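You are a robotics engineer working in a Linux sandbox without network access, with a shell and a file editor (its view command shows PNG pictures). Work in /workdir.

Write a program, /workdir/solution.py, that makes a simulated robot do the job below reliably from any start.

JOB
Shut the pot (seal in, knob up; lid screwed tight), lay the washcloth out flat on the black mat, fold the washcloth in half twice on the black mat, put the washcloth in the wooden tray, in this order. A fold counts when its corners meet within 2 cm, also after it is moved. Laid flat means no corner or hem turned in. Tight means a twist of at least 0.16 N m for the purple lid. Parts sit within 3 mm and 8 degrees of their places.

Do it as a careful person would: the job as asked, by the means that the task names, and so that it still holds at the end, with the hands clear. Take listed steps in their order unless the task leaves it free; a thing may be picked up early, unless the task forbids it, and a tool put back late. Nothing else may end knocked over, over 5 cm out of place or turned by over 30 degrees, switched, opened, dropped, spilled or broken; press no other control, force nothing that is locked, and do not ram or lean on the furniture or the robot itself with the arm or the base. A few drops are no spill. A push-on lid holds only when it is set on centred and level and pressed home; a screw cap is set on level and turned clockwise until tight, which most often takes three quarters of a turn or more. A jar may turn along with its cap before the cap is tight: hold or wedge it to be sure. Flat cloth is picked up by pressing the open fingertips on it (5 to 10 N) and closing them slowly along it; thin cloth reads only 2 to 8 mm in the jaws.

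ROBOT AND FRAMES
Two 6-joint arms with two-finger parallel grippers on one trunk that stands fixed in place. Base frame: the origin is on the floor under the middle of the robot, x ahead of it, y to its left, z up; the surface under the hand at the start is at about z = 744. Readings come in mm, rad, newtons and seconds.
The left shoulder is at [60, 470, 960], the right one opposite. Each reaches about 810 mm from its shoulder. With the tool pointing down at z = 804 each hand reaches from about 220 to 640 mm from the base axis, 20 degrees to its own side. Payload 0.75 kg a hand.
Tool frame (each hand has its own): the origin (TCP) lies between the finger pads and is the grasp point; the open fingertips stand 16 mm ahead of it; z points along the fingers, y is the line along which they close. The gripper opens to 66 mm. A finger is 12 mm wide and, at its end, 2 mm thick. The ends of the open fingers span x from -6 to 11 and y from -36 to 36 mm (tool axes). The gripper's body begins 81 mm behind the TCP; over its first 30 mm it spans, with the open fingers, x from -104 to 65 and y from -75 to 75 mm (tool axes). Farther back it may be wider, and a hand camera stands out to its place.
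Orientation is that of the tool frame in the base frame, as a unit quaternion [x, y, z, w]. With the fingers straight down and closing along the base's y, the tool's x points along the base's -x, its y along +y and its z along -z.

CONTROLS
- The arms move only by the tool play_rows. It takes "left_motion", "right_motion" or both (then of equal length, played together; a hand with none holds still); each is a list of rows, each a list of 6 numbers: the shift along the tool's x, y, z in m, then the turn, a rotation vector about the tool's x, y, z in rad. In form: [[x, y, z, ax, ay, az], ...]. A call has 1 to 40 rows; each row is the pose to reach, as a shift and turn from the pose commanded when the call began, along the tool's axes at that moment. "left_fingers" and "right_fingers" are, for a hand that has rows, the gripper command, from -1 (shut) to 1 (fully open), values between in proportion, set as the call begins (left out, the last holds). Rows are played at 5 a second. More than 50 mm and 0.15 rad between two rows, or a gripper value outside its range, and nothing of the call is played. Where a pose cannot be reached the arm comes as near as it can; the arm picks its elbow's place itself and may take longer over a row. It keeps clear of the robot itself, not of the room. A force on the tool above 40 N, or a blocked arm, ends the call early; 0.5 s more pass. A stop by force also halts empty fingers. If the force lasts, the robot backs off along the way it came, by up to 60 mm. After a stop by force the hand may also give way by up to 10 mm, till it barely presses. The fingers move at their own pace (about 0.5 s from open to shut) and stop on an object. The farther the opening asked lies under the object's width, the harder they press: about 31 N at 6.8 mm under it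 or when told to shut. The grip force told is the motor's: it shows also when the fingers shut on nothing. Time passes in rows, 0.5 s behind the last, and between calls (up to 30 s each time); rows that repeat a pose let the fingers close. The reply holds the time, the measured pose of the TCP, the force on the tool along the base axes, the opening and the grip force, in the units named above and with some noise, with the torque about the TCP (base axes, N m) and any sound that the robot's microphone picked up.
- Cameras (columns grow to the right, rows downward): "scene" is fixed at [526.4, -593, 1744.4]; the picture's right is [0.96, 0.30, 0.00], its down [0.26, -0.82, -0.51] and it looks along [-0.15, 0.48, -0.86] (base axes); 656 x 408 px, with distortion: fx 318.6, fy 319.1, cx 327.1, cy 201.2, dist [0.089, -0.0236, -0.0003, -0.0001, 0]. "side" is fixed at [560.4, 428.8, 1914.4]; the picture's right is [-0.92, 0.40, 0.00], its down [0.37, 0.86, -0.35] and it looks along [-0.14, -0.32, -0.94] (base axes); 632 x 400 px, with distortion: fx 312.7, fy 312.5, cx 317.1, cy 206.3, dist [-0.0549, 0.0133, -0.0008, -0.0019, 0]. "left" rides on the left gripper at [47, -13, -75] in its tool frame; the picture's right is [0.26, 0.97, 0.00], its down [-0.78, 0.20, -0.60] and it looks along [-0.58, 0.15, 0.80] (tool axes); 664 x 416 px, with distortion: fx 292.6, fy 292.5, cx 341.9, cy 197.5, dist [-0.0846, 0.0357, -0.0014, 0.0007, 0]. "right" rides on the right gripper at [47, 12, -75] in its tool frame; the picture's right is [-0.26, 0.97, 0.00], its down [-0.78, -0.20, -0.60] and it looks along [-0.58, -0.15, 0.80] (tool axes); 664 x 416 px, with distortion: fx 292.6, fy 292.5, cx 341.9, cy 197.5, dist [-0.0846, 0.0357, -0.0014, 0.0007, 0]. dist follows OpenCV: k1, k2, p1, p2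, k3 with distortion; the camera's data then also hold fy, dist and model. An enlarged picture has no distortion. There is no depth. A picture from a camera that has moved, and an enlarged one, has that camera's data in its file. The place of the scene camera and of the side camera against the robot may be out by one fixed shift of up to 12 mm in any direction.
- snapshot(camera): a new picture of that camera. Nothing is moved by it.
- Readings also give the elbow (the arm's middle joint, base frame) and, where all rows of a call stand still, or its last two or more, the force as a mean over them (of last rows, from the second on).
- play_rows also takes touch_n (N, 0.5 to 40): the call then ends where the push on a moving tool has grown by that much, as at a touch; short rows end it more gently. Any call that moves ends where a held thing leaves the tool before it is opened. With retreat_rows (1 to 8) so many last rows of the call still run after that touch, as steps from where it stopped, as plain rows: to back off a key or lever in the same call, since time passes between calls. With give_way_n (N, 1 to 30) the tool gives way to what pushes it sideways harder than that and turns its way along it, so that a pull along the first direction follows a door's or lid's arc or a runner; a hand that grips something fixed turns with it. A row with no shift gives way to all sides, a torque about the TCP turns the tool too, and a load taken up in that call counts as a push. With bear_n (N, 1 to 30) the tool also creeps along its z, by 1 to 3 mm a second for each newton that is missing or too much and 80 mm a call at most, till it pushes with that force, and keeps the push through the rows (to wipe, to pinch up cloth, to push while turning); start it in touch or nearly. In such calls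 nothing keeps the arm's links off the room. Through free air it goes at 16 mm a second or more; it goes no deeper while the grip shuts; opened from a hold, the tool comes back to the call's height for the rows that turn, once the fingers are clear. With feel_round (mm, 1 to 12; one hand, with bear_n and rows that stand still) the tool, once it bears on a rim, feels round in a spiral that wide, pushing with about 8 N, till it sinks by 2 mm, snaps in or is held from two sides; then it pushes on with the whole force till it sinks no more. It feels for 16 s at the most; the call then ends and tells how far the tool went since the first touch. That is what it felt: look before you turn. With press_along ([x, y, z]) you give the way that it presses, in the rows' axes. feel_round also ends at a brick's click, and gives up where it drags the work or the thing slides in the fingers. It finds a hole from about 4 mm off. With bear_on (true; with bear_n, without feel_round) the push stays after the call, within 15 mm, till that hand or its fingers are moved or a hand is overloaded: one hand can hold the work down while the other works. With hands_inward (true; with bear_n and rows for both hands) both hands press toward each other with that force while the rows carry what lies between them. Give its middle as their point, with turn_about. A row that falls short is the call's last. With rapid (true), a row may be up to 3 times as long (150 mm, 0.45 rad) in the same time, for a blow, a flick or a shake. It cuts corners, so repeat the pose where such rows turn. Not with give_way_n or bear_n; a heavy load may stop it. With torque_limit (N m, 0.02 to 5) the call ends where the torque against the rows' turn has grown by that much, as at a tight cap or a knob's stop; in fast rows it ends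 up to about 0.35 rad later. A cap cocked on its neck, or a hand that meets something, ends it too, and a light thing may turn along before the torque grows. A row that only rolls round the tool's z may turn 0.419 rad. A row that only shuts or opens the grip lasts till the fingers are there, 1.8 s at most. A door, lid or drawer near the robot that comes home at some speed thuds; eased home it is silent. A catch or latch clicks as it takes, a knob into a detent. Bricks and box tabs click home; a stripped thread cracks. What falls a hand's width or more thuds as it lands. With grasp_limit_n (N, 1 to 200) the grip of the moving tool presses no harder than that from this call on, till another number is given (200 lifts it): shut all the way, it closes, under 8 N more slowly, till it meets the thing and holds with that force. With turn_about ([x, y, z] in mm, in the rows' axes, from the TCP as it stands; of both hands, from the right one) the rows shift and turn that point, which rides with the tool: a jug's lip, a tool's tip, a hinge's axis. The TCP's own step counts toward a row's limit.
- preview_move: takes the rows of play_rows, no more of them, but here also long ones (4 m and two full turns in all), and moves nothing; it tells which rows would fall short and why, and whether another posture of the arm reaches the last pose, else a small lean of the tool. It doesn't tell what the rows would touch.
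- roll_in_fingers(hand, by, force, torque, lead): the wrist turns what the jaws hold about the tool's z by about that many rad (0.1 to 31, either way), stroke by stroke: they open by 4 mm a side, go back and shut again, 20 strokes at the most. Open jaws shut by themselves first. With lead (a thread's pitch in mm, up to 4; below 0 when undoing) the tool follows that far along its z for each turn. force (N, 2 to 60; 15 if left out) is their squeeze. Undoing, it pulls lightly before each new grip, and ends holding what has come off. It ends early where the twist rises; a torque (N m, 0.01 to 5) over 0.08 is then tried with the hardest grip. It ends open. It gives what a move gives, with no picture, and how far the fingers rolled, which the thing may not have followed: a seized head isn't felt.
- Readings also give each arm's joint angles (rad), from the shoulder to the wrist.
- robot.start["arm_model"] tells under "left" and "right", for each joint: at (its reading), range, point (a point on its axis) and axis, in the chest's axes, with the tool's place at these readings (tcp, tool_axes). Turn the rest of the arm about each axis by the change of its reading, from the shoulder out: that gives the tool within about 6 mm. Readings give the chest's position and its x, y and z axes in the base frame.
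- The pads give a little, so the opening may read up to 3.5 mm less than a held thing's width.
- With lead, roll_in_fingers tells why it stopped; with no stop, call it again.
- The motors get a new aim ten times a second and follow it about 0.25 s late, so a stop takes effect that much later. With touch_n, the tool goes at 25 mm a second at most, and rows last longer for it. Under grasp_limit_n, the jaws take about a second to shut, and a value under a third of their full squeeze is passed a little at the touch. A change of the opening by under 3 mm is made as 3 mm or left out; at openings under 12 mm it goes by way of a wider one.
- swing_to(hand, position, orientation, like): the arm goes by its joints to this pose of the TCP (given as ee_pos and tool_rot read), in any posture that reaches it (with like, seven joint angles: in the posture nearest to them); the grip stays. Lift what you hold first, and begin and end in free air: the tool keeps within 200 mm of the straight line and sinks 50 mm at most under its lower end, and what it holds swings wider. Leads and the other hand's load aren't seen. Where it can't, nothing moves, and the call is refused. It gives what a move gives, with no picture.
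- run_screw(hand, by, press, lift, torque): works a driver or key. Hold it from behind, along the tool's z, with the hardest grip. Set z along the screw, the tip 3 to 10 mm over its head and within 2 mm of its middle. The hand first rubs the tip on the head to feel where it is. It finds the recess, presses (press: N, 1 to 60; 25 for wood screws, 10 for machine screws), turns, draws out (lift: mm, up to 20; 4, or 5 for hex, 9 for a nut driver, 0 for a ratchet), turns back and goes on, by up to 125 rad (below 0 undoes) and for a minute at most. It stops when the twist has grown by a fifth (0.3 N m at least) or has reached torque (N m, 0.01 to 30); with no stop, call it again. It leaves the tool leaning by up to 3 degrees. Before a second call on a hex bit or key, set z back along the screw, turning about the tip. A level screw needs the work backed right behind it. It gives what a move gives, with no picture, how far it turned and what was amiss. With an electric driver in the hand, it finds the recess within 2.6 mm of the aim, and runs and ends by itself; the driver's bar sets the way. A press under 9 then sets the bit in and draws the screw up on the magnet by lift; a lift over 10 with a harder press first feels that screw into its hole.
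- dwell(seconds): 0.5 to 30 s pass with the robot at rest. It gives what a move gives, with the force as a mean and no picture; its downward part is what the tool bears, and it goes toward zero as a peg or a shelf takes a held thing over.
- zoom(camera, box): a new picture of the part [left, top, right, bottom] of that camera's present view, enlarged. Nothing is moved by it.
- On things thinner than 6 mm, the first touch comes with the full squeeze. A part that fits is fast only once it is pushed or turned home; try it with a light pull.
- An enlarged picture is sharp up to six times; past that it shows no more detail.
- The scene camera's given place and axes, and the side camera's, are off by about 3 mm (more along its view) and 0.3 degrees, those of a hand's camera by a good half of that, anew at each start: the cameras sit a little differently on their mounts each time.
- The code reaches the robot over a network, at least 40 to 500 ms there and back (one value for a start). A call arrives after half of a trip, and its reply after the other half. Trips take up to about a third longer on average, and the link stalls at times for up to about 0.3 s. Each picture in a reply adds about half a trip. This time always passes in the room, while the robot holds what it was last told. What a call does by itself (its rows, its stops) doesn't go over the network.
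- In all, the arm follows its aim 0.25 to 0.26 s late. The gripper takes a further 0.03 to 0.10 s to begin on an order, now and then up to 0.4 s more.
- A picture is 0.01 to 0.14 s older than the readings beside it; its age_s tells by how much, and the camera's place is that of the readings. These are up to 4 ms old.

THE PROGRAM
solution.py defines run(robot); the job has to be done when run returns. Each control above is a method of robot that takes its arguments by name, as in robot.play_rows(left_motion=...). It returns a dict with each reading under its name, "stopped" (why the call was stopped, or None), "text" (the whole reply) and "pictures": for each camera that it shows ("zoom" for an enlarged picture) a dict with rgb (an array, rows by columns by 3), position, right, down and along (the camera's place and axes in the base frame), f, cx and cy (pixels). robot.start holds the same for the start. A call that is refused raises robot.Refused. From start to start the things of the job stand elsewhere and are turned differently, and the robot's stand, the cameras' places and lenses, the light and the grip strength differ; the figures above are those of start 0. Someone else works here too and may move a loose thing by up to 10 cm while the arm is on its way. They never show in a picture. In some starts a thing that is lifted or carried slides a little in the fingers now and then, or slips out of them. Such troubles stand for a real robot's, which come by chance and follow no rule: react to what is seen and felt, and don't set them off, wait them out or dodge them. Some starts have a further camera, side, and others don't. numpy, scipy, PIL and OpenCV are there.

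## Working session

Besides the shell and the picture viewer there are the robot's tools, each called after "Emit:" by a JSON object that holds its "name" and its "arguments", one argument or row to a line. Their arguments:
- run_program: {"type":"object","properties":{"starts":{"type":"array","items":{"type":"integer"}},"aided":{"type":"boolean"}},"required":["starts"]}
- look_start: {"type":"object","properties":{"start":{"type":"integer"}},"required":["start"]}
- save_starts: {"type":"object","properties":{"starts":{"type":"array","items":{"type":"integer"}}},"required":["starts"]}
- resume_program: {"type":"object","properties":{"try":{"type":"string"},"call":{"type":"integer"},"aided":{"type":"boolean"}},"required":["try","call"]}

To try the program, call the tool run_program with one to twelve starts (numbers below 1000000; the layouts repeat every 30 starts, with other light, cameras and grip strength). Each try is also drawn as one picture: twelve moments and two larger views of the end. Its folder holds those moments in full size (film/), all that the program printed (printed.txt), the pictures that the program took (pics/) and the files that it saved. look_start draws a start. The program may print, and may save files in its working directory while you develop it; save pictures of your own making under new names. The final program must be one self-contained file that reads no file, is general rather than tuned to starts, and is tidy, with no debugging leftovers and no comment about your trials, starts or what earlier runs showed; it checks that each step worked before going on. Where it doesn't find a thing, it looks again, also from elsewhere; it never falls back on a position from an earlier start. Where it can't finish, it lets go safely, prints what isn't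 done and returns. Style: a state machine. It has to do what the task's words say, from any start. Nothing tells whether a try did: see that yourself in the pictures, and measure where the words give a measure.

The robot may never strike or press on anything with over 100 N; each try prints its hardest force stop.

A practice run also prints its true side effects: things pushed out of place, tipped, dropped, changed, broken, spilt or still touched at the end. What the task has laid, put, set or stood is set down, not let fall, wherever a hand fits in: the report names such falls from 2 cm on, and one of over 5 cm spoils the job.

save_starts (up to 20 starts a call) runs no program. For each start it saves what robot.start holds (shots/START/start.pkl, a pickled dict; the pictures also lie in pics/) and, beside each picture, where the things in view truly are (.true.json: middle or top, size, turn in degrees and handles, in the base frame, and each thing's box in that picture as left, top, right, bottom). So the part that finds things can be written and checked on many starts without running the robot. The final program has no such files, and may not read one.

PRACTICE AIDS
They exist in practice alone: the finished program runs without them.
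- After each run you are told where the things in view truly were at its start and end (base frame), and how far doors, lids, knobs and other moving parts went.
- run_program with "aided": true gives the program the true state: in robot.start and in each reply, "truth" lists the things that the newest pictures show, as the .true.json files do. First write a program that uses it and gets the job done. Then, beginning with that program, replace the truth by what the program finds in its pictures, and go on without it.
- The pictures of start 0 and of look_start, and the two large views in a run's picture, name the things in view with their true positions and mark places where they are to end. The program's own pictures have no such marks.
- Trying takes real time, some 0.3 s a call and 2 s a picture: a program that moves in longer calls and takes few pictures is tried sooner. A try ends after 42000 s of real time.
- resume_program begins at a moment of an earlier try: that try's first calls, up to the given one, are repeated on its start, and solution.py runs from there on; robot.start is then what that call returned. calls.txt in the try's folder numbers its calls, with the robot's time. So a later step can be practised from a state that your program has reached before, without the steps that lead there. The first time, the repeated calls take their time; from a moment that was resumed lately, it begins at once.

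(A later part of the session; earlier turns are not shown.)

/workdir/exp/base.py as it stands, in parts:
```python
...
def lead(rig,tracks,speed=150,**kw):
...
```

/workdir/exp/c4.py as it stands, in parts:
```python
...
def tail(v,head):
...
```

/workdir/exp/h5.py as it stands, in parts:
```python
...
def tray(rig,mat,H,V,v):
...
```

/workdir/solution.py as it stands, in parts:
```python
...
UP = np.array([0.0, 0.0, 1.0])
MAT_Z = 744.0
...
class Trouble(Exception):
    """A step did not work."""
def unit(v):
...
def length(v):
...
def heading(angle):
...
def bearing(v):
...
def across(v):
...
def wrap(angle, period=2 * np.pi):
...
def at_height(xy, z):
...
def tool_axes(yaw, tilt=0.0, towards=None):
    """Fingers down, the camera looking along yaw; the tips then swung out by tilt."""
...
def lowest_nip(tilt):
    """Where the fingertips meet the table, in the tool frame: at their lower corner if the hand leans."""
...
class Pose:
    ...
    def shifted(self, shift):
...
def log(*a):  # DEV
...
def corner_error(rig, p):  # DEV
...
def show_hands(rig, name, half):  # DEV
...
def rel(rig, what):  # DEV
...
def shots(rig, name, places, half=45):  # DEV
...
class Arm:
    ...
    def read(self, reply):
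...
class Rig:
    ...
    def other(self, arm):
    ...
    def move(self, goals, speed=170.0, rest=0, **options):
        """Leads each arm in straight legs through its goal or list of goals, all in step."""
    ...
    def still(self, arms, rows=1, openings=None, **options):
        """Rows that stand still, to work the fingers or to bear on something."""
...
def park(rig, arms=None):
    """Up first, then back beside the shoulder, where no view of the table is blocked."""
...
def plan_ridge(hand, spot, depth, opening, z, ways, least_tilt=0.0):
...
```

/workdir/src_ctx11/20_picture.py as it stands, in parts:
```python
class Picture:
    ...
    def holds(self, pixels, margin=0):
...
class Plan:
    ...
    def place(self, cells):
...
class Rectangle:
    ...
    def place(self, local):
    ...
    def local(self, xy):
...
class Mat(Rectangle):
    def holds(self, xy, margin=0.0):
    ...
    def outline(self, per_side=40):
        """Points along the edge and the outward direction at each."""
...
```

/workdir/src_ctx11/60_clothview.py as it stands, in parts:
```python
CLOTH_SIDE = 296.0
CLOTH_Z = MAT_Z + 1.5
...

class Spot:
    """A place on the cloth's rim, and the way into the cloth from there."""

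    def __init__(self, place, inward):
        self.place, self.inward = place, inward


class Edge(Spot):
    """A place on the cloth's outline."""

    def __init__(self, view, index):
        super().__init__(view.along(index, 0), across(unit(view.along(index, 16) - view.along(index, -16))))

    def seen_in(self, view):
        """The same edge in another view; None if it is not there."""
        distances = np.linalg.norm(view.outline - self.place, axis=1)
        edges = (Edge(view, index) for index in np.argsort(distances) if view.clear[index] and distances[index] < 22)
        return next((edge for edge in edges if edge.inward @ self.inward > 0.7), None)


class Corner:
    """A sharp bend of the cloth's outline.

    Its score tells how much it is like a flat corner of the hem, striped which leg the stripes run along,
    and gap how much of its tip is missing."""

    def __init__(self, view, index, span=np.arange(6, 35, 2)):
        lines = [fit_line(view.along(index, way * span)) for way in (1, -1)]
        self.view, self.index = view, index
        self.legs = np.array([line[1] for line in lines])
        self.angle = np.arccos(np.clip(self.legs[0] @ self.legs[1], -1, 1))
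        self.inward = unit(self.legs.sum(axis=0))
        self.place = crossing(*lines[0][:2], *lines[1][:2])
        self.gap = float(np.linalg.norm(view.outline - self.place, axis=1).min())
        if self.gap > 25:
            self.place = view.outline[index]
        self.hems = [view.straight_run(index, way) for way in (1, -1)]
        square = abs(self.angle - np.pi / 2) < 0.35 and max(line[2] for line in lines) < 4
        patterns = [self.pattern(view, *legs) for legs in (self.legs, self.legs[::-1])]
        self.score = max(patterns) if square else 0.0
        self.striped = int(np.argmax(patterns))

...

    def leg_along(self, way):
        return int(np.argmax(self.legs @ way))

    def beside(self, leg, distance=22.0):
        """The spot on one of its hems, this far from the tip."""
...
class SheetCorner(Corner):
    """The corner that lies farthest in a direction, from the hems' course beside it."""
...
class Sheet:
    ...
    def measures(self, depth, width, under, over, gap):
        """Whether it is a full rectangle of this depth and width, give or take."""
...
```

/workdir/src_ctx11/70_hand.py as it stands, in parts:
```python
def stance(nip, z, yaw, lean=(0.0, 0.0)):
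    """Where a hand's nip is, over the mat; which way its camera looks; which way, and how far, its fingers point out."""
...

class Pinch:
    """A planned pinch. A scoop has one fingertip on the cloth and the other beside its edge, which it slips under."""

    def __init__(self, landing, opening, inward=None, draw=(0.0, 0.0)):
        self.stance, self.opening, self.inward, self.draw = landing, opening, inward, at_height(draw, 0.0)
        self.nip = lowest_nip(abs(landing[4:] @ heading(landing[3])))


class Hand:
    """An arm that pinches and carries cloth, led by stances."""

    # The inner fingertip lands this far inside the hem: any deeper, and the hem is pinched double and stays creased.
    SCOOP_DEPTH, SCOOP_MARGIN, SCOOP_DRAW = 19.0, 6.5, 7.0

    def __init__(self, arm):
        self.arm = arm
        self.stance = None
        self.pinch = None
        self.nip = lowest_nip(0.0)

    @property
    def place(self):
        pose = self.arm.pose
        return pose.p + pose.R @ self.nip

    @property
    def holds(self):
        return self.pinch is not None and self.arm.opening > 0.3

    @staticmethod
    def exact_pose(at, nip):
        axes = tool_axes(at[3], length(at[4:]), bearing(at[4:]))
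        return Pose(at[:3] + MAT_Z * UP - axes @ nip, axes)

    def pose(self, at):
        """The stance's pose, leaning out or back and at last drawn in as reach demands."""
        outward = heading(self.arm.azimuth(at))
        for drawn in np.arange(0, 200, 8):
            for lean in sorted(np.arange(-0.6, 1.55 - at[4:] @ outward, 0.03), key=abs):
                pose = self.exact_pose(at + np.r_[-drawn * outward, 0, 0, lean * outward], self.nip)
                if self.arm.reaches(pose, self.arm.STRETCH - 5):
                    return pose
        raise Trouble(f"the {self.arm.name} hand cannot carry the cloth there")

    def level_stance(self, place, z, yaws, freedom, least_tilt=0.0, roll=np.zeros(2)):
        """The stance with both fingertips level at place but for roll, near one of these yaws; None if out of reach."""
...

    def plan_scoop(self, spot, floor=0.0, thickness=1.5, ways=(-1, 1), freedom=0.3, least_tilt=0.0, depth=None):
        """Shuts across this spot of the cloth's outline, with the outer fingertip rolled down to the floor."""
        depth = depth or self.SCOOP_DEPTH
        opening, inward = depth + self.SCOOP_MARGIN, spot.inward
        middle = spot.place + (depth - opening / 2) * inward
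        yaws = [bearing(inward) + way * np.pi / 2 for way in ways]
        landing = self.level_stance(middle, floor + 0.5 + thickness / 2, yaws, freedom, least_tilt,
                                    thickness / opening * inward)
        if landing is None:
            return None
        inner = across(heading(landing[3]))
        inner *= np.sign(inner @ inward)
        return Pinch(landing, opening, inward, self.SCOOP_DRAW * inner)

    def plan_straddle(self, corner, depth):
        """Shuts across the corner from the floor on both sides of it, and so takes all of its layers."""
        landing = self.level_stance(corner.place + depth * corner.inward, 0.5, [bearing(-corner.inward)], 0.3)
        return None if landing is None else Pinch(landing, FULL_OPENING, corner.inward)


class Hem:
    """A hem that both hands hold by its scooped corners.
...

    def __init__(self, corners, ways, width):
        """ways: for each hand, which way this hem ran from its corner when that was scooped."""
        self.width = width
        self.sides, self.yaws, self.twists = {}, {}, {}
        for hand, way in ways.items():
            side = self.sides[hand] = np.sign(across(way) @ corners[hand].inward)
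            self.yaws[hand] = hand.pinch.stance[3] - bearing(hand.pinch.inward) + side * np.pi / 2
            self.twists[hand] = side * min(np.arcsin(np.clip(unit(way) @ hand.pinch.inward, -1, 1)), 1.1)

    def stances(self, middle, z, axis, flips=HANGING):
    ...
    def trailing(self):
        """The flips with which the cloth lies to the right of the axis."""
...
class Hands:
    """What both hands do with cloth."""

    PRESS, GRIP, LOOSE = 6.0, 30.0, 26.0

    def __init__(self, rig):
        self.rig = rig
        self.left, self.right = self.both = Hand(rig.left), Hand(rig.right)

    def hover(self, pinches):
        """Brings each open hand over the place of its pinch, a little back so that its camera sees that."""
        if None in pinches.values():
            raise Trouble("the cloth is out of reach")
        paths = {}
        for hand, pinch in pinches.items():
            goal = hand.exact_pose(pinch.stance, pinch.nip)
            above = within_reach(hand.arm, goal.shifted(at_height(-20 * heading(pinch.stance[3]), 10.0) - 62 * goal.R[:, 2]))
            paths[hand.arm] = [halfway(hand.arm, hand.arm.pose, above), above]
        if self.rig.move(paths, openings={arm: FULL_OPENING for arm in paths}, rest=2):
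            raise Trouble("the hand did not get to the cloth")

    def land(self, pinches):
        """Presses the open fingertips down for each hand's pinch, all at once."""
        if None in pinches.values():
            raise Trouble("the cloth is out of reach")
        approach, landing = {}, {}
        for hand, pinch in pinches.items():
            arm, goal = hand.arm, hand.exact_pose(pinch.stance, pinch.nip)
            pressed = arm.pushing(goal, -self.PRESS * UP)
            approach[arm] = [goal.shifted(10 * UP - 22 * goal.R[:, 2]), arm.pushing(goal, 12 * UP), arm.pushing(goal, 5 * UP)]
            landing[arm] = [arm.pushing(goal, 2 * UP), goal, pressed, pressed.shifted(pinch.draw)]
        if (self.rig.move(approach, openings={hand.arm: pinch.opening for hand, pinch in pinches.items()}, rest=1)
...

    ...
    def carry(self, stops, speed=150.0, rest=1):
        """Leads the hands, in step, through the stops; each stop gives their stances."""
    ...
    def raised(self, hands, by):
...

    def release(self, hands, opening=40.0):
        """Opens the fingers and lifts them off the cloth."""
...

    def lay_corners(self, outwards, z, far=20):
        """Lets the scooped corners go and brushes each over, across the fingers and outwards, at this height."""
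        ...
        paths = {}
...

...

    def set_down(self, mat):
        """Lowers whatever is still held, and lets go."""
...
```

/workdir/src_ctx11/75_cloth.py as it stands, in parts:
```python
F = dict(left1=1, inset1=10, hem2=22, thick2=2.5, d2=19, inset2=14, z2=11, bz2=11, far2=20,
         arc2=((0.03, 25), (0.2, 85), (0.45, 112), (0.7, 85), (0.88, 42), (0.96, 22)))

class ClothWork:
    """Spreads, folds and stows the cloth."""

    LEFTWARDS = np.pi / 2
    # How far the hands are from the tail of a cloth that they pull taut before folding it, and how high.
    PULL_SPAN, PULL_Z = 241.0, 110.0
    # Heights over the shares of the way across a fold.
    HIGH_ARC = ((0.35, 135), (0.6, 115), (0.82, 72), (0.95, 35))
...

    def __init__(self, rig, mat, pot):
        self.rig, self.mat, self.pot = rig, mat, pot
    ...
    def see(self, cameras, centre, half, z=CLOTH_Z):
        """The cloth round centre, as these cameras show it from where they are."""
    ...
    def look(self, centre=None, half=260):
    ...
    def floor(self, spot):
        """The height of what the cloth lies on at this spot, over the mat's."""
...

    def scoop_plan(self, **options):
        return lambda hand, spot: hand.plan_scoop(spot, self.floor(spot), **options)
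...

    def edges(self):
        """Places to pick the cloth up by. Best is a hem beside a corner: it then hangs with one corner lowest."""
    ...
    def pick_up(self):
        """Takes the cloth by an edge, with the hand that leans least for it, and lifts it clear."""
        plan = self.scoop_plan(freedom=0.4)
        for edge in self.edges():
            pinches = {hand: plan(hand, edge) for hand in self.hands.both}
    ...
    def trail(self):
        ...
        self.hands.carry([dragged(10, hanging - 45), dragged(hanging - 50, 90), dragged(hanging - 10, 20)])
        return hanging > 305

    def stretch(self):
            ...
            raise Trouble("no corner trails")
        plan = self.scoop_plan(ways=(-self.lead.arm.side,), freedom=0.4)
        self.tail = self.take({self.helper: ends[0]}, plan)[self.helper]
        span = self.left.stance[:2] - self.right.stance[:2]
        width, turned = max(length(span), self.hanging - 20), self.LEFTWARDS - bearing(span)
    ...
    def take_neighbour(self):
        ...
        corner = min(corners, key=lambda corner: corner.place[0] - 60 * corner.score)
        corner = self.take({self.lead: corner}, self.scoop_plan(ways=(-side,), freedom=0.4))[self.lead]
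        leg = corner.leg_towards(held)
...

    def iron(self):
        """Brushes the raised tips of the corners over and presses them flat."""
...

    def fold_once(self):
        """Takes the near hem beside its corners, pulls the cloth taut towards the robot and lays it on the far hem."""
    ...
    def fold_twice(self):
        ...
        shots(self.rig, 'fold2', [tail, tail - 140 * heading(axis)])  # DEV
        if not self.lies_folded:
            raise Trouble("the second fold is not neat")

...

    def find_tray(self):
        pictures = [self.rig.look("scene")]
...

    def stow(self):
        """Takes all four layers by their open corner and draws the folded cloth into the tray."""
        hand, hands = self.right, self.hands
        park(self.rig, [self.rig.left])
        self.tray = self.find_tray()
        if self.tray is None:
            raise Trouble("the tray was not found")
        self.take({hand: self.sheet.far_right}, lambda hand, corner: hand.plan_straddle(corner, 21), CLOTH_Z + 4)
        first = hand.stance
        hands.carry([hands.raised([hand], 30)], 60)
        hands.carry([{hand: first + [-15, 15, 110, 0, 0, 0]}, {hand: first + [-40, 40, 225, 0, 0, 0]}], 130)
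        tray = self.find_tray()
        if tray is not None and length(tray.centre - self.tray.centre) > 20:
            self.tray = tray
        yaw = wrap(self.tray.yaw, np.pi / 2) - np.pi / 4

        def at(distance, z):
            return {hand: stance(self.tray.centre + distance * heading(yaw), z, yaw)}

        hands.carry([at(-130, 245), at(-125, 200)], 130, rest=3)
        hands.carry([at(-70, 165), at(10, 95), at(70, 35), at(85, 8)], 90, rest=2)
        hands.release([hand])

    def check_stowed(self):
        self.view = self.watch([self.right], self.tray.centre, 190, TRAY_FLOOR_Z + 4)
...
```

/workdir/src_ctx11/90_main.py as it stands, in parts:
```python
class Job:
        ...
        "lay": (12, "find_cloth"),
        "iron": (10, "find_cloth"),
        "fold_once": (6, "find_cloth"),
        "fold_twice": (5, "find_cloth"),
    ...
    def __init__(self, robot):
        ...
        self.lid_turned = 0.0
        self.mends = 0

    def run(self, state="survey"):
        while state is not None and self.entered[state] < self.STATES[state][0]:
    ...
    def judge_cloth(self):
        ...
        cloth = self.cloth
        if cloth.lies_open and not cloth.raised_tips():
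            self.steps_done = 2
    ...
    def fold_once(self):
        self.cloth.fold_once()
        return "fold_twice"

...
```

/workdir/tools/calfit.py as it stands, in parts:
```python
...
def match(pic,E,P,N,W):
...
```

View /workdir/viz/a.png

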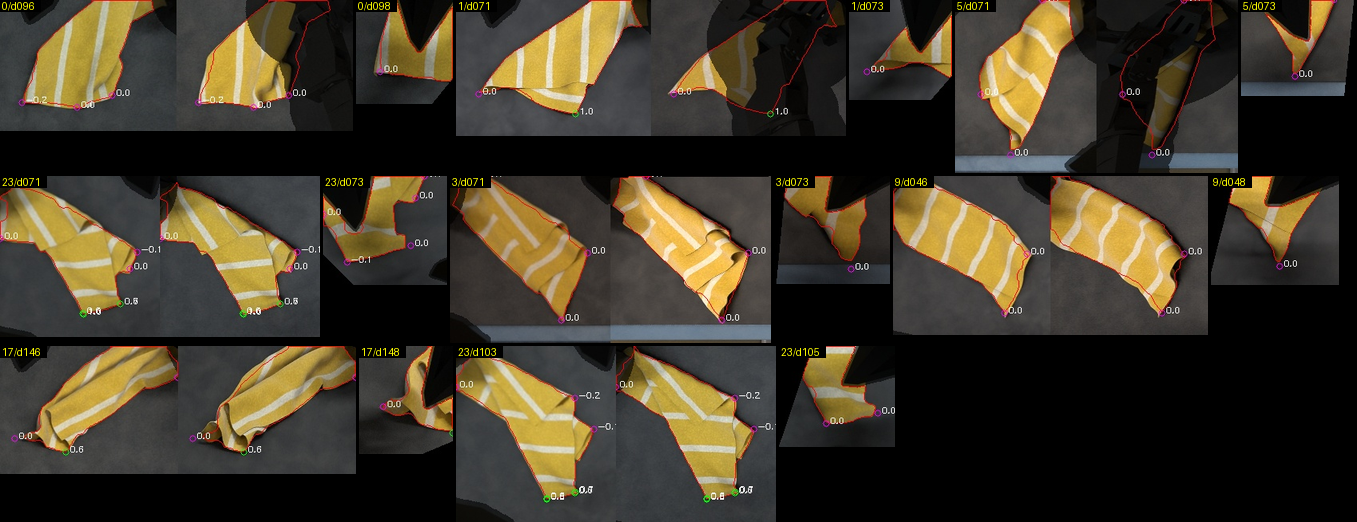

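```bash
cd /workdir && grep -n -A28 "^class Hem" src_ctx8/70_hand.py | head -40; grep -n "leg_towards" -A3 src_ctx8/60_clothview.py; grep -h "sheet\|STATE" runs/050_start2/log.txt | sed -n 6,14p | cut -c1-200; grep -h "sheet" runs/068*/log.txt runs/097*/log.txt runs/093*/log.txt | cut -c1-200; cat tools/summ.py; sed -n 1,26p src/10_geometry.py; sed -n 57,66p src/10_geometry.py
```

```text
83:class Hem:
84-    """A hem that both hands hold by its scooped corners.
85-
86-    Its axis is the bearing from the right hand to the left. Its swing is the angle from the hem to each
87-    inner finger: SAME_FACE as it was scooped, HANGING, or TURNED_OVER."""
88-
89-    SAME_FACE, HANGING, TURNED_OVER = np.pi / 4, np.pi / 2, 3 * np.pi / 4
90-
91-    def __init__(self, directions, width=CLOTH_SIDE - 2 * Hand.INSET + 11):
92-        """directions: for each hand, which way this hem ran from its corner when that was scooped."""
93-        self.width = width
94-        self.sides = {hand: np.sign(across(way) @ hand.pinch.inward) for hand, way in directions.items()}
95-        self.yaws = {hand: hand.pinch.stance[3] - bearing(hand.pinch.inward) + side * self.HANGING
96-                     for hand, side in self.sides.items()}
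97-
98-    def stances(self, middle, z, axis, swings):
99-        found = {}
100-        for hand, side in self.sides.items():
101-            hanging = wrap(self.yaws[hand] + axis + (hand.arm.side + 1) * np.pi / 2)
102-            swing = swings[hand] if isinstance(swings, dict) else swings
103-            found[hand] = stance(middle + hand.arm.side * self.width / 2 * heading(axis), z,
104-                                 hanging + side * (swing - self.HANGING))
105-        return found
106-
107-    def trailing(self):
108-        """The swings with which the cloth lies to the right of the axis."""
109-        return {hand: self.SAME_FACE if side == hand.arm.side else self.TURNED_OVER
110-                for hand, side in self.sides.items()}
111-
73:    def leg_towards(self, place):
74-        return int(np.argmax(self.legs @ (place[:2] - self.place)))
75-
76-    def pattern(self, view, along, other):
[48 67s] STATE find_cloth 2
[54 76s] sheet [542. 433.] sides [  7.1 242.9  35.3 267.2] fill 4.407 gaps [ 7.   1.  10.   9.4] shown 1.0 turn 17.43 scores [0.0, 0.0, 0.0, 0.0]
[54 76s] STATE judge_cloth 2
[55 78s] STATE trail 2
[70 117s] STATE stretch 1
[93 163s] STATE lay 1
[103 187s] sheet [488.7  -3.4] sides [296.1 297.5 293.6 285.7] fill 1.010 gaps [ 2.8 11.1  3.4  2.9] shown 1.0 turn -1.09 scores [-0.3, 1.0, 1.0, 1.0]
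[103 187s] STATE judge_cloth 3
[104 190s] STATE iron 1
[151 261s] sheet [406.9  45.3] sides [143.5 299.2 144.3 298. ] fill 1.030 gaps [4.  0.9 1.8 1.5] shown 1.0 turn 0.0 scores [0.8, 0.8, 1.0, 1.0]
[177 297s] sheet [396.7  36.1] sides [189.4 151.4 137.9 133.8] fill 1.192 gaps [ 2.5 11.2  2.6  0.3] shown 1.0 turn -4.13 scores [0.0, 0.0, 0.0, -0.0]
[188 306s] sheet [412.7  34.2] sides [146.3 142.6 155.4 141.5] fill 1.003 gaps [4.3 0.7 5.6 4.1] shown 1.0 turn -5.25 scores [0.0, 0.2, -0.1, -0.1]
[219 343s] sheet [ 530.2 -378.1] sides [149.7 147.3 152.9 150.1] fill 0.985 gaps [7.3 2.5 3.2 7.1] shown 1.0 turn 8.46 scores [0.9, 1.0, -0.0, -0.1]
[196 320s] sheet [403.4  39.9] sides [154.6 136.1 147.7 143.7] fill 0.999 gaps [2.5 7.3 6.2 4.4] shown 1.0 turn 0.0 scores [0.0, -0.1, 0.0, -0.0]
# one line per attempt
import sys,glob,re
for d in sorted(sum((glob.glob('/workdir/runs/%s*'%a) for a in sys.argv[1:]),[])):
    out=[];cl=''
    for l in open(d+'/log.txt'):
        m=re.match(r'\[(\d+) (\d+)s\] (.*)',l)
        if not m:
            if 'Error' in l: out.append('EXC '+l.strip())
            continue
        n,t,x=m.groups()
        if x.startswith('cloth'): cl=x
        if x.startswith('STATE') and not re.search('judge|find_cl|survey|look_into',x): out.append(('\n   ' if 'trail' in x or 'fold_once' in x else '')+x.split()[1]+'@'+n)
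        if x.startswith('HANG'): out.append(x.split()[1][0].upper()+' h'+x.split()[2][:-2]+' '+''.join(re.findall(r'array\(\[ *(\d+)',x)))
        if x.startswith('TROUBLE'): out.append('!'+' '.join(x.split()[2:])[:22]+'@'+n)
        if re.match(r' *shut \w+ 0\.[0-3] ',x): out.append('EMPTY@'+n)
        if 'out of reach' in x and 'told' in x: out.append('OOR@'+n)
        if 'stopped:' in x: out.append('STOP@'+n+'('+x.split('stopped:')[1][:25]+')')
        if x.startswith('sheet') and out and re.match('lay|iron|fold|stow',[o for o in out if '@' in o and o.strip()[0].islower()][-1].strip() if any('@' in o and o.strip()[0].islower() for o in out) else ''):
            k=re.search(r'open ([\d.]+) top ([\d.]+) pairs (\d+) all (\d+)',cl)
            out.append('[%s gap %s]'%('o%s t%s p%s a%s'%k.groups() if k else '',max(map(float,re.search(r'gaps \[(.*?)\]',x).group(1).split()))))
        if x.startswith(('END','HALT')): out.append(x+' '+t+'s')
    print(d.split('/')[-1],' '.join(out))
"""Shut the pot, spread the washcloth on the mat, fold it twice and lay it in the tray.

Lengths are in mm and angles in rad. Places are in the base frame as the scene camera
shows it; each arm is calibrated into that frame by looking at the mat.
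"""
from copy import copy
from itertools import chain

import cv2
import numpy as np
from scipy.spatial.transform import Rotation

LEFT, RIGHT = "left", "right"
UP = np.array([0.0, 0.0, 1.0])

MAT_Z = 744.0
TABLE_Z = 740.0
MAT_HALF = np.array([210.0, 215.0])

FINGER_TIP = 16.0
FULL_OPENING = 66.0


class Trouble(Exception):
    """A step did not work."""

def wrap(angle, period=2 * np.pi):
    return (angle + period / 2) % period - period / 2


def at_height(xy, z):
    xy = np.asarray(xy, float)[..., :2]
    return np.concatenate([xy, np.broadcast_to(z, xy.shape[:-1])[..., None]], axis=-1)


def tool_axes(yaw, tilt=0.0, towards=None):
```

```bash
cd /workdir && python3 - <<'E'
import re
def sub(path, old, new, count=1):
    s = open(path).read(); assert old in s, (path, old[:60]); open(path, 'w').write(s.replace(old, new, count))
def cut(path, start, end, new=''):
    s = open(path).read(); a = s.index(start); b = s.index(end, a) if end else len(s); open(path, 'w').write(s[:a] + new + s[b:])

V = 'src/60_clothview.py'
cut(V, 'class Spot:', 'class Edge(Spot):', '''class Spot:
    """A place on a straight stretch of the cloth's rim, and the way into the cloth from there."""

    def __init__(self, place, inward):
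        self.place, self.inward = place, inward

    @staticmethod
    def between(first, second):
        """The middle of the side that runs anticlockwise from one corner to the other."""
        return Spot((first.place + second.place) / 2, across(unit(second.place - first.place)))

    def seen_in(self, view):
        """This spot, shifted in or out to where the rim lies in another view; None if that is not there."""
        offsets = view.outline[view.clear] - self.place
        depths = (offsets @ self.inward)[np.abs(offsets @ across(self.inward)) < 45]
        depths = depths[np.abs(depths) < 22]
        return Spot(self.place + np.median(depths) * self.inward, self.inward) if len(depths) > 8 else None


''')
cut(V, '''    def seen_in(self, view):
        """A true corner near''', '    def leg_along', '''    def seen_in(self, view):
        """The nearest corner like this one in another view, a true one if there is any; None if the cloth is gone."""
        for corners in (view.true_corners, view.corners):
            near = [c for c in corners if length(c.place - self.place) < 32 and c.inward @ self.inward > 0.6]
            if near:
                return min(near, key=lambda corner: length(corner.place - self.place))
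        return self if np.linalg.norm(view.outline - self.place, axis=1).min() < 12 else None

    @property
    def tip(self):
        """The spot to scoop it by, across its very end."""
        return Spot(self.place + max(min(self.gap, 25) - 6, 0) * self.inward, self.inward)

''')
sub(V, '''        if self.gap > 25:
            self.place = view.outline[index]
''', '''        if self.gap > 25:
            self.place, self.gap = view.outline[index], 25.0
''')
sub(V, 'return Spot(self.place + max(min(self.gap, 25) - 6, 0) * self.inward, self.inward)', 'return Spot(self.place + (self.gap - 6) * (6 < self.gap < 25) * self.inward, self.inward)')

H = 'src/70_hand.py'
cut(H, '    def plan_straddle', 'class Hem:', '''    def plan_ridge(self, spot, depth, z, way, least_tilt=0.0):
        """Shuts along the rim, so that the cloth rises in a ridge. way is 1 with the camera looking inwards, else -1."""
        landing = self.level_stance(spot.place + depth * spot.inward, z, [bearing(way * spot.inward)], 0.1, least_tilt)
        return None if landing is None else Pinch(landing, self.RIDGE_OPENING, spot.inward)

    def plan_clamp(self, spot, z):
        """Shuts across a thick, rounded fold from just over the cloth, and so takes all of its layers."""
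        landing = self.level_stance(spot.place + 4 * spot.inward, z, [bearing(spot.inward) - np.pi / 2], 0.1)
        return None if landing is None else Pinch(landing, self.RIDGE_OPENING, spot.inward, press=0.0)


''')
sub(H, '''    SCOOP_DEPTH, SCOOP_MARGIN, SCOOP_DRAW = 19.0, 6.5, 7.0
''', '''    SCOOP_DEPTH, SCOOP_MARGIN, SCOOP_DRAW = 19.0, 6.5, 7.0
    TIP_DEPTH = 24.5
    # Between fingertips any closer together, the cloth is too stiff to buckle.
    RIDGE_OPENING = 44.0
''')
cut(H, '    def __init__(self, landing, opening', 'class Hand:', '''    def __init__(self, landing, opening, inward, draw=(0.0, 0.0), press=6.0):
        self.stance, self.opening, self.inward = landing, opening, inward
        self.draw, self.press = at_height(draw, 0.0), press
        self.nip = lowest_nip(abs(landing[4:] @ heading(landing[3])))

    @property
    def pose(self):
        return stance_pose(self.stance, self.nip)


''')
sub(H, '''class Pinch:''', '''def stance_pose(at, nip):
    axes = tool_axes(at[3], length(at[4:]), bearing(at[4:]))
    return Pose(at[:3] + MAT_Z * UP - axes @ nip, axes)


class Pinch:''')
cut(H, '    @staticmethod\n    def exact_pose', '    def pose(self, at):')
s = open(H).read().replace('hand.exact_pose(pinch.stance, pinch.nip)', 'pinch.pose').replace('self.exact_pose(', 'stance_pose(').replace('-self.PRESS * UP', '-pinch.press * UP').replace('PRESS, GRIP, LOOSE = 6.0, 30.0, 26.0', 'GRIP, LOOSE = 30.0, 26.0')
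s = s.replace('def plan_scoop(self, spot, floor=0.0, thickness=1.5, ways=(-1, 1), freedom=0.3, least_tilt=0.0, depth=None):', 'def plan_scoop(self, spot, floor, ways=(-1, 1), depth=SCOOP_DEPTH):').replace("        depth = depth or self.SCOOP_DEPTH\n", "")
s = s.replace('''        landing = self.level_stance(middle, floor + 0.5 + thickness / 2, yaws, freedom, least_tilt,
                                    thickness / opening * inward)''', '''        landing = self.level_stance(middle, floor + 1.25, yaws, 0.4, roll=1.5 / opening * inward)''')
open(H, 'w').write(s)
cut(H, '    def __init__(self, corners, ways, width):', '    def stances(', '''    def __init__(self, corners, ways):
        """ways: for each hand, which way this hem ran from its corner when that was scooped."""
        self.width = CLOTH_SIDE
        self.sides, self.yaws, self.twists = {}, {}, {}
        for hand, way in ways.items():
            corner, pinch = corners[hand], hand.pinch
            side = self.sides[hand] = np.sign(across(way) @ corner.inward)
            self.width -= max((pinch.stance[:2] - corner.place) @ way, 8.0)
            self.yaws[hand] = pinch.stance[3] - bearing(pinch.inward) + side * np.pi / 2
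            self.twists[hand] = side * np.clip(np.arcsin(np.clip(way @ pinch.inward, -1, 1)), 0.0, 1.1)

''')
cut(H, '    def lay_corners', '    def set_down', '''    def lay_corners(self, outward):
        """Lets the scooped corners go and brushes each over, across the fingers and outwards."""
        self.rig.still([hand.arm for hand in self.both], 2, {hand.arm: self.LOOSE for hand in self.both})
        paths = {}
        for hand in self.both:
            hand.pinch = None
            way = across(heading(hand.stance[3]))
            way *= np.sign(way @ outward)
            low = 5 + abs(hand.arm.pose.R[2, 1]) * self.LOOSE / 2
            paths[hand.arm] = [hand.pose(np.r_[hand.stance[:2] + distance * way, height, hand.stance[3:]])
                               for distance, height in ((4, low), (20, low), (24, low + 60))]
        self.rig.move(paths, speed=70)

    def push(self, hand, pinch, distance):
        """Lands the open fingertips as for this pinch and slides the top layer inwards with them."""
        arm, way = hand.arm, at_height(pinch.inward, 0.0)
        self.land({hand: pinch})
        start, aim = arm.pose.tip, distance
        for _ in range(3):
            goal = pinch.pose.shifted(aim * way)
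            if self.rig.move({arm: arm.pushing(goal, 1.8 * way - 3 * UP)}, speed=30, rest=2, touching=True):
                raise Trouble("the hand was stopped on the cloth")
            short = distance - (arm.pose.tip - start) @ way
            log("  slid", arm.pose.tip - start, arm.force)  # DEV
            if short < 4:
                break
            aim += short
        here = Pose(arm.pose.p, goal.R)
        self.rig.move({arm: [here.shifted(5 * UP), here.shifted(30 * UP)]}, speed=60)

''')
sub(H, 'def release(self, hands, opening=40.0):', 'def release(self, hands, opening=32.0):')

C = 'src/75_cloth.py'
cut(C, 'F = dict(', '    def __init__(self, rig, mat, pot):', '''class ClothWork:
    """Spreads, folds and stows the cloth."""

    LEFTWARDS = np.pi / 2
    NEARER, RIGHTWARDS = np.array([-1.0, 0.0]), np.array([0.0, -1.0])

''')
cut(C, '    def scoop_plan', '    def edges', '''    def look_closely(self, spots, plan, z=CLOTH_Z):
        """Brings each hand over its spot, as plan(hand, spot) tells; returns the spots as they show from there."""
        self.hands.hover({hand: plan(hand, spot) for hand, spot in spots.items()})
        seen = {}
        for hand, spot in spots.items():
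            view = self.see([hand.arm.name], spot.place + 20 * spot.inward, 80, z)
            seen[hand] = spot.seen_in(view) if view.found else None
            if seen[hand] is None:
                raise Trouble("from close by the cloth does not look as it did")
            log("  close look", hand.arm.name, spot.place, seen[hand].place - spot.place, "err", corner_error(self.rig, seen[hand].place))  # DEV
        return seen

    def take(self, spots, plan, z=CLOTH_Z):
        """Pinches each hand's spot as plan(hand, spot) tells, after a close look; returns the spots as seen then."""
        spots, empty = dict(spots), list(spots)
        for _ in range(3):
            spots.update(self.look_closely({hand: spots[hand] for hand in empty}, plan, z))
            self.hands.pinch({hand: plan(hand, spots[hand]) for hand in empty})
            empty = [hand for hand in empty if not hand.holds]
            if not empty:
                return spots
            self.hands.release(empty)
        raise Trouble("the fingers closed on nothing")

    def take_tip(self, hand, corner, way):
        def plan(hand, corner):
            return hand.plan_scoop(corner.tip, self.floor(corner), (way,), Hand.TIP_DEPTH)

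        return self.take({hand: corner}, plan)[hand]

''')
sub(C, '''        plan = self.scoop_plan(freedom=0.4)
        for edge''', '''        def plan(hand, edge):
            return hand.plan_scoop(edge, self.floor(edge), depth=Hand.TIP_DEPTH)

        for edge''')
sub(C, 'return hanging > 305', 'return hanging > 285')
sub(C, '''        plan = self.scoop_plan(ways=(-self.lead.arm.side,), freedom=0.4)
        self.tail = self.take({self.helper: ends[0]}, plan)[self.helper]
''', '''        self.tail = self.take_tip(self.helper, ends[0], -self.lead.arm.side)
''')
cut(C, '        corner = self.take({self.lead: corner}, self.scoop_plan', '    def find_tray', '''        corner = self.take_tip(self.lead, corner, -side)
        leg = corner.leg_along(held - corner.place)
        tail_leg = self.tail.striped if leg == corner.striped else 1 - self.tail.striped
        self.hem = Hem({self.lead: corner, self.helper: self.tail},
                       {self.lead: corner.legs[leg], self.helper: self.tail.legs[tail_leg]})

    def take_hem(self):
        """Takes a hem of a cloth that lies nearly open, beside its best two corners; False if none is within reach."""
        def way(hand, corner):
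            return corner.leg_along(hand.arm.side * (b.place - a.place))

        def plan(hand, corner):
            spot = corner.beside(way(hand, corner))
            turn_of_hand = -np.sign(across(hand.arm.side * (b.place - a.place)) @ corner.inward)
            return hand.plan_scoop(spot, self.floor(spot), (turn_of_hand,))

        corners = self.sheet.corners if self.sheet.measures(CLOTH_SIDE, CLOTH_SIDE, 25, 20, 25) else self.view.true_corners
        pairs = [(a, b) for a in corners for b in corners
                 if 235 < length(a.place - b.place) < CLOTH_SIDE + 20 and a.place[1] > b.place[1] + 100]
        for a, b in sorted(pairs, key=lambda pair: sum(max(c.gap, 6) - c.place[0] / 1000 for c in pair)):
            if plan(self.left, a) is not None and plan(self.right, b) is not None:
                taken = self.take({self.left: a, self.right: b}, plan)
                self.hem = Hem(taken, {hand: corner.legs[way(hand, corner)] for hand, corner in taken.items()})
                return True
        return False

    @property
    def flat_place(self):
        """Where the middle of the open cloth is to lie: on the mat, and within both hands' reach."""
        return np.maximum(self.mat.centre - 45, [470, 0])

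    def lay(self):
        """Lets the cloth hang by its hem and draws it flat over the mat, towards the robot."""
        hem, (x, y) = self.hem, self.flat_place
        near = x - CLOTH_SIDE / 2 + Hand.SCOOP_DEPTH
        far = min(near + 370, 745)

        def at(x, z, flips=Hem.HANGING):
            return hem.stances(np.array([x, y]), z, self.LEFTWARDS, flips)

        self.hands.carry([self.hands.raised(self.hands.both, 120), at(x, 310), at(far, 320)], rest=5)
        show_hands(self.rig, "hem", 200)  # DEV
        self.hands.carry([at(far - 10, 280), at(far - 80, 235), at(near + 50, 55, hem.trailing()),
                          at(near, 8, hem.trailing())], 130)
        self.hands.lay_corners(self.NEARER)
        self.look(self.flat_place, 210)

    @property
    def lies_flat(self):
        """Whether the cloth lies open on the mat, square to the robot, with no corner or hem turned in."""
        return (self.sheet.measures(CLOTH_SIDE, CLOTH_SIDE, 13, 12, 8) and abs(self.sheet.turn) < 0.3
                and self.lies_on_mat and length(self.sheet.middle - self.flat_place) < 75)

    @property
    def lies_on_mat(self):
        return all(self.mat.holds(place, -3) for place in self.sheet.places)

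    @property
    def lies_halved(self):
        return self.sheet.measures(CLOTH_SIDE / 2, CLOTH_SIDE, 12, 10, 12) and abs(self.sheet.turn) < 0.3

    @property
    def lies_quartered(self):
        return self.sheet.measures(CLOTH_SIDE / 2, CLOTH_SIDE / 2, 18, 14, 14)

    def lay_fold(self, end, way):
        """Lifts the ridge that both hands hold, so that the halves hang together, and draws them along way to end."""
        hands, run = self.hands, 195
        span = self.left.stance[:2] - self.right.stance[:2]
        turned = wrap(bearing(way) - np.pi / 2 - bearing(span), np.pi)
        axis, first = heading(bearing(span) + turned), {hand: hand.stance for hand in hands.both}

        def at(back, z):
            return {hand: stance(end - back * way + hand.arm.side * length(span) / 2 * axis, z, start[3] + turned, start[4:])
                    for hand, start in first.items()}

        hands.carry([hands.raised(first, 60), hands.raised(first, 175), at(run, 175)], 120, rest=4)
        show_hands(self.rig, "hang", 130); rel(self.rig, "hang")  # DEV
        hands.carry([at(run - 10, 135), at(run - 60, 98), at(45, 42), at(0, 14)], 100, rest=2)
        hands.release(hands.both)

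    def fold_once(self):
        """Pinches up the middle of both side hems and lays the fold towards the robot."""
        sheet = self.sheet
        rel(self.rig, "flat")  # DEV
        self.take({self.left: Spot.between(sheet.far_left, sheet.near_left),
                   self.right: Spot.between(sheet.near_right, sheet.far_right)},
                  lambda hand, spot: hand.plan_ridge(spot, 12, 1.5, 1))
        end = np.array([max(self.mat.centre[0] - 185, 345), 45.0])
        self.lay_fold(end, self.NEARER)
        self.look(end - 60 * self.NEARER, [140, 210])
        rel(self.rig, "fold1"); shots(self.rig, "fold1", self.sheet.places)  # DEV
        if not (self.lies_halved and self.lies_on_mat):
            raise Trouble("the first fold is not neat")

    def fold_twice(self):
        """Pinches up the middle of both long sides and lays the fold towards the tray.

        At the open side the fingers get only the layer that they touch, so the top one is pushed back to bare a strip
        of the lower one. The right hand, nearer the robot, leans back to make room for the left."""
        def plan(hand, spot):
            if hand is left:
                return hand.plan_ridge(spot, self.BARE_DEPTH, 3, -1, 0.15)
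            return hand.plan_ridge(spot, 7, 3, 1, length(pushing.stance[4:]) + self.LEAN_APART)

        sheet, left, right = self.sheet, self.left, self.right
        spots = self.look_closely({left: Spot.between(sheet.far_right, sheet.far_left)}, plan, CLOTH_Z + 2)
        pushing = left.plan_ridge(spots[left], 12, 3, -1, 0.15)
        self.hands.push(left, pushing, self.PUSH)
        spots[right] = Spot.between(sheet.near_left, sheet.near_right)
        spots = self.look_closely(spots, plan, CLOTH_Z + 1)
        rel(self.rig, "pushed"); shots(self.rig, "pushed", [spots[left].place])  # DEV
        self.hands.pinch({hand: plan(hand, spot) for hand, spot in spots.items()})
        rel(self.rig, "pinched")  # DEV
        corner = sheet.far_right
        inward = unit(sheet.far_left.place - corner.place)
        view = self.see(["scene"], corner.place + 30 * corner.inward, 70, CLOTH_Z + 2)
        moved = Spot(corner.place + 30 * unit(sheet.near_right.place - corner.place) + 10 * inward, inward).seen_in(view) if view.found else None
        log("  END MOVED", moved and (moved.place - corner.place) @ inward)  # DEV
        end = np.array([sheet.middle[0], -25.0])
        self.lay_fold(end, self.RIGHTWARDS)
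        self.look(end - 60 * self.RIGHTWARDS, 150)
        rel(self.rig, "fold2"); shots(self.rig, "fold2", self.sheet.places)  # DEV
        if not (self.lies_quartered and self.lies_on_mat):
            raise Trouble("the second fold is not neat")

''')
sub(C, "    NEARER, RIGHTWARDS = np.array([-1.0, 0.0]), np.array([0.0, -1.0])\n", "    NEARER, RIGHTWARDS = np.array([-1.0, 0.0]), np.array([0.0, -1.0])\n    PUSH, BARE_DEPTH, LEAN_APART = 17.0, 3.5, 0.35\n")
cut(C, '    def stow(self):', '    def check_stowed', '''    def stow(self):
        """Takes the second fold by its middle and draws the cloth, low, over the rim and into the tray."""
        hand, hands, sheet = self.right, self.hands, self.sheet
        park(self.rig, [self.rig.left])
        self.tray = self.find_tray()
        if self.tray is None:
            raise Trouble("the tray was not found")
        self.take({hand: Spot.between(sheet.near_right, sheet.far_right)},
                  lambda hand, spot: hand.plan_clamp(spot, 9), CLOTH_Z + 6)
        rel(self.rig, "clamped")  # DEV
        first, yaw = hand.stance, wrap(self.tray.yaw, np.pi / 2)
        way = heading(yaw - np.pi / 2)
        middle = self.tray.place([np.clip(self.tray.local(first[:2])[0], -55, 55), 0])

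        def at(distance, z):
            return {hand: stance(middle + distance * way, z, yaw)}

        hands.carry([{hand: first + [0, -5, 15, 0, 0, 0]}, {hand: stance(first[:2] + 40 * way, 50, first[3])},
                     at(-200, 50)], 100)
        hands.carry([at(-50, 50), at(30, 40), at(62, 16)], 80, rest=2)
        hands.release([hand])

''')
sub(C, "        if not self.lies_folded:\n            raise Trouble(\"the folds have come apart\")", "        rel(self.rig, \"stowed\"); shots(self.rig, \"stowed\", self.sheet.places)  # DEV\n        if not self.lies_quartered:\n            raise Trouble(\"the folds have come apart\")")

M = 'src/90_main.py'
sub(M, '        "iron": (10, "find_cloth"),\n', '')
cut(M, '        if cloth.lies_open and not', '    def trail', '''        if cloth.lies_flat:
            self.steps_done = 2
            return "fold_once"
        self.mends += 1
        if self.mends <= 4 and cloth.view.area > 0.6 * CLOTH_SIDE ** 2 and cloth.take_hem():
            return "lay"
        return "trail"

''')
cut(M, '    def iron', '    def fold_once')
sub(M, "        self.cloth.fold_once()\n", "        self.mends = 0\n        self.cloth.fold_once()\n")
E
grep -n -A22 "^class Rectangle" src/20_picture.py | head -40; ./mk 'peek=1,checkpoints=1,state="fold_once"'; python3 -m pyflakes solution.py 2>/dev/null | head
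```

```text
88:class Rectangle:
89-    """A level frame: a middle and a turn."""
90-
91-    def __init__(self, centre, yaw=0.0):
92-        self.centre = np.asarray(centre, float)
93-        self.yaw = float(yaw)
94-        self.axes = np.array([heading(yaw), across(heading(yaw))])
95-
96-    def place(self, local):
97-        return self.centre + np.asarray(local, float) @ self.axes
98-
99-    def local(self, xy):
100-        return (np.asarray(xy, float)[..., :2] - self.centre) @ self.axes.T
101-
102-
103-class Mat(Rectangle):
104-    def holds(self, xy, margin=0.0):
105-        return bool((np.abs(self.local(xy)) < MAT_HALF - margin).all())
106-
107-    def outline(self, per_side=40):
108-        """Points along the edge and the outward direction at each."""
109-        along = np.linspace(-0.96, 0.96, per_side)[:, None]
110-        normals = np.array([[1.0, 0], [-1, 0], [0, 1], [0, -1]])
```

```bash
cd /workdir && cat > tools/ed.py <<'E'
def sub(path, old, new, count=1):
    s = open(path).read(); assert old in s, (path, old[:60]); open(path, 'w').write(s.replace(old, new, count))
def cut(path, start, end, new=''):
    s = open(path).read(); a = s.index(start); b = s.index(end, a) if end else len(s); open(path, 'w').write(s[:a] + new + s[b:])
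G, PIC, A, SV, RD, PT, V, T, H, C, M = ('/workdir/src/%s.py' % n for n in '10_geometry 20_picture 30_arm 40_survey 50_rounds 55_pot 60_clothview 62_tray 70_hand 75_cloth 90_main'.split())
E
PYTHONPATH=tools python3 - <<'E'
from ed import *
cut(C, '        first, yaw = hand.stance, wrap(self.tray.yaw', '    def check_stowed', '''        first = hand.stance

        def at(distance, z):
            return {hand: stance(self.tray.place([along, -distance]), z, self.tray.yaw)}

        hands.carry([{hand: first + [0, -5, 15, 0, 0, 0]}, {hand: first + [0, -40, 41, 0, 0, 0]}], 80)
        tray = self.find_tray()
        if tray is not None and length(tray.centre - self.tray.centre) > 20:
            self.tray = tray
        along = np.clip(self.tray.local(first[:2])[0], -55, 55)
        hands.carry([at(-200, 50), at(-50, 50), at(30, 40), at(62, 16)], 90, rest=2)
        hands.release([hand])

''')
E
./mk 'peek=1,checkpoints=1,halt_trouble=("fold_once","fold_twice","stow")'
```

```text
(no output)
```

Emit:
{"name": "resume_program", "arguments": {
  "try": "050_start12",
  "call": 129,
  "aided": true
}}

```text
start 12: the program ran to its end; ended at 350 s after 88 calls; force stops 0; side effects: none; picture: runs/098_start12/film.png
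truly, at the start (base frame, mm): body butter pot middle [391.0, 278.0, 766.0], turned 90.0 degrees; white seal middle [386.0, 436.0, 746.0], turned -82.0 degrees; purple lid middle [470.0, 508.0, 750.0], turned -61.0 degrees; washcloth middle [575.0, 326.0, 755.0], its own corners [[622.0, 331.0, 745.0], [620.0, 248.0, 741.0], [535.0, 310.0, 741.0], [547.0, 486.0, 742.0]], 36% lying open; black mat top [540.0, 0.0, 744.0], turned -90.0 degrees; cloth tray top [584.0, -380.0, 746.0], turned -85.0 degrees
truly, at the end (base frame, mm): body butter pot middle [391.0, 278.0, 766.0], turned 90.0 degrees; white seal middle [386.0, 436.0, 746.0], turned -82.0 degrees; purple lid middle [470.0, 508.0, 750.0], turned -61.0 degrees; washcloth middle [530.0, -381.0, 750.0], its own corners [[591.0, -309.0, 747.0], [591.0, -302.0, 747.0], [592.0, -301.0, 750.0], [580.0, -312.0, 753.0]], 26% lying open; black mat top [540.0, 0.0, 744.0], turned -90.0 degrees; cloth tray top [584.0, -380.0, 746.0], turned -85.0 degrees; wooden tray middle [584.0, -380.0, 754.0], turned -85.0 degrees
Done.
```

```bash
cd /workdir && G="REL\|shut \|slid\|TROUBLE\|Error\|line \|stopped\|END\|sheet" ./lg 098 | cut -c1-150
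```

```text
== runs/098_start12/
[131 230s] REL flat 0 1 2 3 BR [643,-179,6] TR-BR [-293,12,-5] BL [653,112,1] TL-BL [-293,12,6]
[137 245s]   shut left 2.4 moved [ 0.5 -0.8  0.9] roll 2.7 [-4.5  3.7  9.9]
[137 245s]   shut right 2.6 moved [-0.7  0.5  1. ] roll 0.08 [-1.6 -1.1 14.8]
[142 250s] REL hang BR [544,-102,42] TR-BR [-1,5,-1] BL [544,184,49] TL-BL [-4,5,-8]
[149 261s] sheet [406.8  47.6] sides [142.4 300.  141.8 299.4] fill 1.029 gaps [4.9 2.  3.4 1.5] shown 1.0 turn 0.74 scores [0.8, 0.7, 0.9, 0.9]
[150 261s] REL fold1 BR [480,-100,9] TR-BR [-2,4,-3] BL [479,192,1] TL-BL [-4,4,0]
[160 274s]   slid [-16.2   3.8  -0.1] [ 8.2 -6.8  3.4]
[165 279s] REL pushed BR [480,-94,8] TR-BR [-2,-2,-1] BL [477,192,2] TL-BL [-2,4,-1]
[169 290s]   shut left 6.0 moved [-0.7 -0.  -0.5] roll -11.23 [-1.8  1.3  9.6]
[169 290s]   shut right 8.9 moved [-1.4  2.5 -0.7] roll 27.55 [0.6 2.3 9.8]
[172 290s] REL pinched BR [477,-80,7] TR-BR [1,-3,0] BL [468,175,3] TL-BL [7,12,-2]
[173 290s]   END MOVED 5.06
[176 296s] REL hang BR [481,158,46] TR-BR [2,-2,-7] BL [474,178,53] TL-BL [12,0,-19] BL-BR [-7,20,7] ALL 27.6 xy 23.8
[183 308s] sheet [414.6  36.2] sides [147.1 143.  151.9 150. ] fill 0.998 gaps [ 4.5  1.6  2.6 10.6] shown 1.0 turn -7.07 scores [0.3, 0.4, -0.1, -0.1
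[184 308s] REL fold2 BR [494,81,1] TR-BR [2,10,0] BL [482,86,6] TL-BL [15,10,-5] BL-BR [-12,5,5] ALL 18.7 xy 18.0
[198 328s]   shut right 3.1 moved [-2.  -2.   0.2] roll -0.62 [-2.3 -3.1  6.5]
[200 328s] REL clamped BR [494,81,1] TR-BR [1,7,0] BL [482,79,7] TL-BL [15,10,-3] BL-BR [-12,-2,6] ALL 18.3 xy 18.0
[208 344s] sheet [ 524.3 -375.8] sides [146.1 149.7 150.4 151.8] fill 0.982 gaps [5.6 2.7 2.4 8.9] shown 1.0 turn 8.74 scores [1.0, 1.0, -0.1, -0.1]
[212 346s] REL stowed BR [582,-301,3] TR-BR [0,7,0] BL [571,-304,9] TL-BL [12,11,-3] BL-BR [-11,-3,6] ALL 16.6 xy 16.3
[217 350s] END steps 4
```

```bash
cd /workdir && PYTHONPATH=tools python3 - <<'E'
from ed import *
cut(C, '        view = self.see(["scene"], corner.place + 30', '        end = np.array([sheet.middle[0], -25.0])', '''        view = self.see(["scene"], corner.place + 30 * corner.inward, 80, CLOTH_Z + 2)
        log("  END MOVED", view.found and (SheetCorner(view, -corner.inward).place - corner.place) @ inward)  # DEV
''')
E
cat > tools/summ.py <<'E'
# one line per attempt
import sys,glob,re
for d in sorted(sum((glob.glob('/workdir/runs/%s*'%a) for a in sys.argv[1:]),[])):
    out=[];cl='';state='';sh=[]
    for l in open(d+'/log.txt'):
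        m=re.match(r'\[(\d+) (\d+)s\] (.*)',l)
        if not m:
            if 'Error' in l: out.append('EXC '+l.strip())
            continue
        n,t,x=m.groups()
        if x.startswith('cloth'): cl=x
        if x.startswith('STATE'):
            state=x.split()[1]
            if not re.search('judge|find_cl|survey|look_into',x): out.append(('\n   ' if 'fold_once' in x else '')+state.replace('fold_once','F1').replace('fold_twice','F2').replace('trail','t').replace('stretch','s')+'@'+n)
        if x.startswith('HANG'): out.append(x.split()[1][0].upper()+x.split()[2][:-2])
        if x.startswith('TROUBLE'): out.append('!'+' '.join(x.split()[2:])[:26].replace(' ','_')+'@'+n)
        k=re.match(r' *shut (\w)\w+ ([\d.]+)',x)
        if k and float(k.group(2))<=.3: out.append('EMPTY@'+n)
        elif k and state in('fold_once','fold_twice','stow'): out.append(k.group(1)+k.group(2))
        if 'out of reach' in x and 'told' in x: out.append('OOR@'+n)
        if 'stopped:' in x: out.append('STOP@'+n+'('+x.split('stopped:')[1].split(':')[-1][:25]+')')
        if 'END MOVED' in x: out.append('mv'+x.split()[-1][:4])
        if x.startswith('sheet') and state in('lay','fold_once','fold_twice','stow'):
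            k=re.search(r'open ([\d.]+) top ([\d.]+) pairs (\d+) all (\d+)',cl); g=max(map(float,re.search(r'gaps \[(.*?)\]',x).group(1).split()))
            if k: out.append('[%s g%.0f]'%({'lay':'o'+k.group(1),'fold_once':'p'+k.group(3)}.get(state,'A'+k.group(4)),g))
            else: out.append('[g%.0f]'%g)
        if x.startswith(('END steps','HALT')): out.append(x+' '+t+'s')
    print(d.split('/')[-1],' '.join(out))
E
./mk 'skip_pot=1,peek=1,checkpoints=1,halt_time=480'
```

```text
(no output)
```

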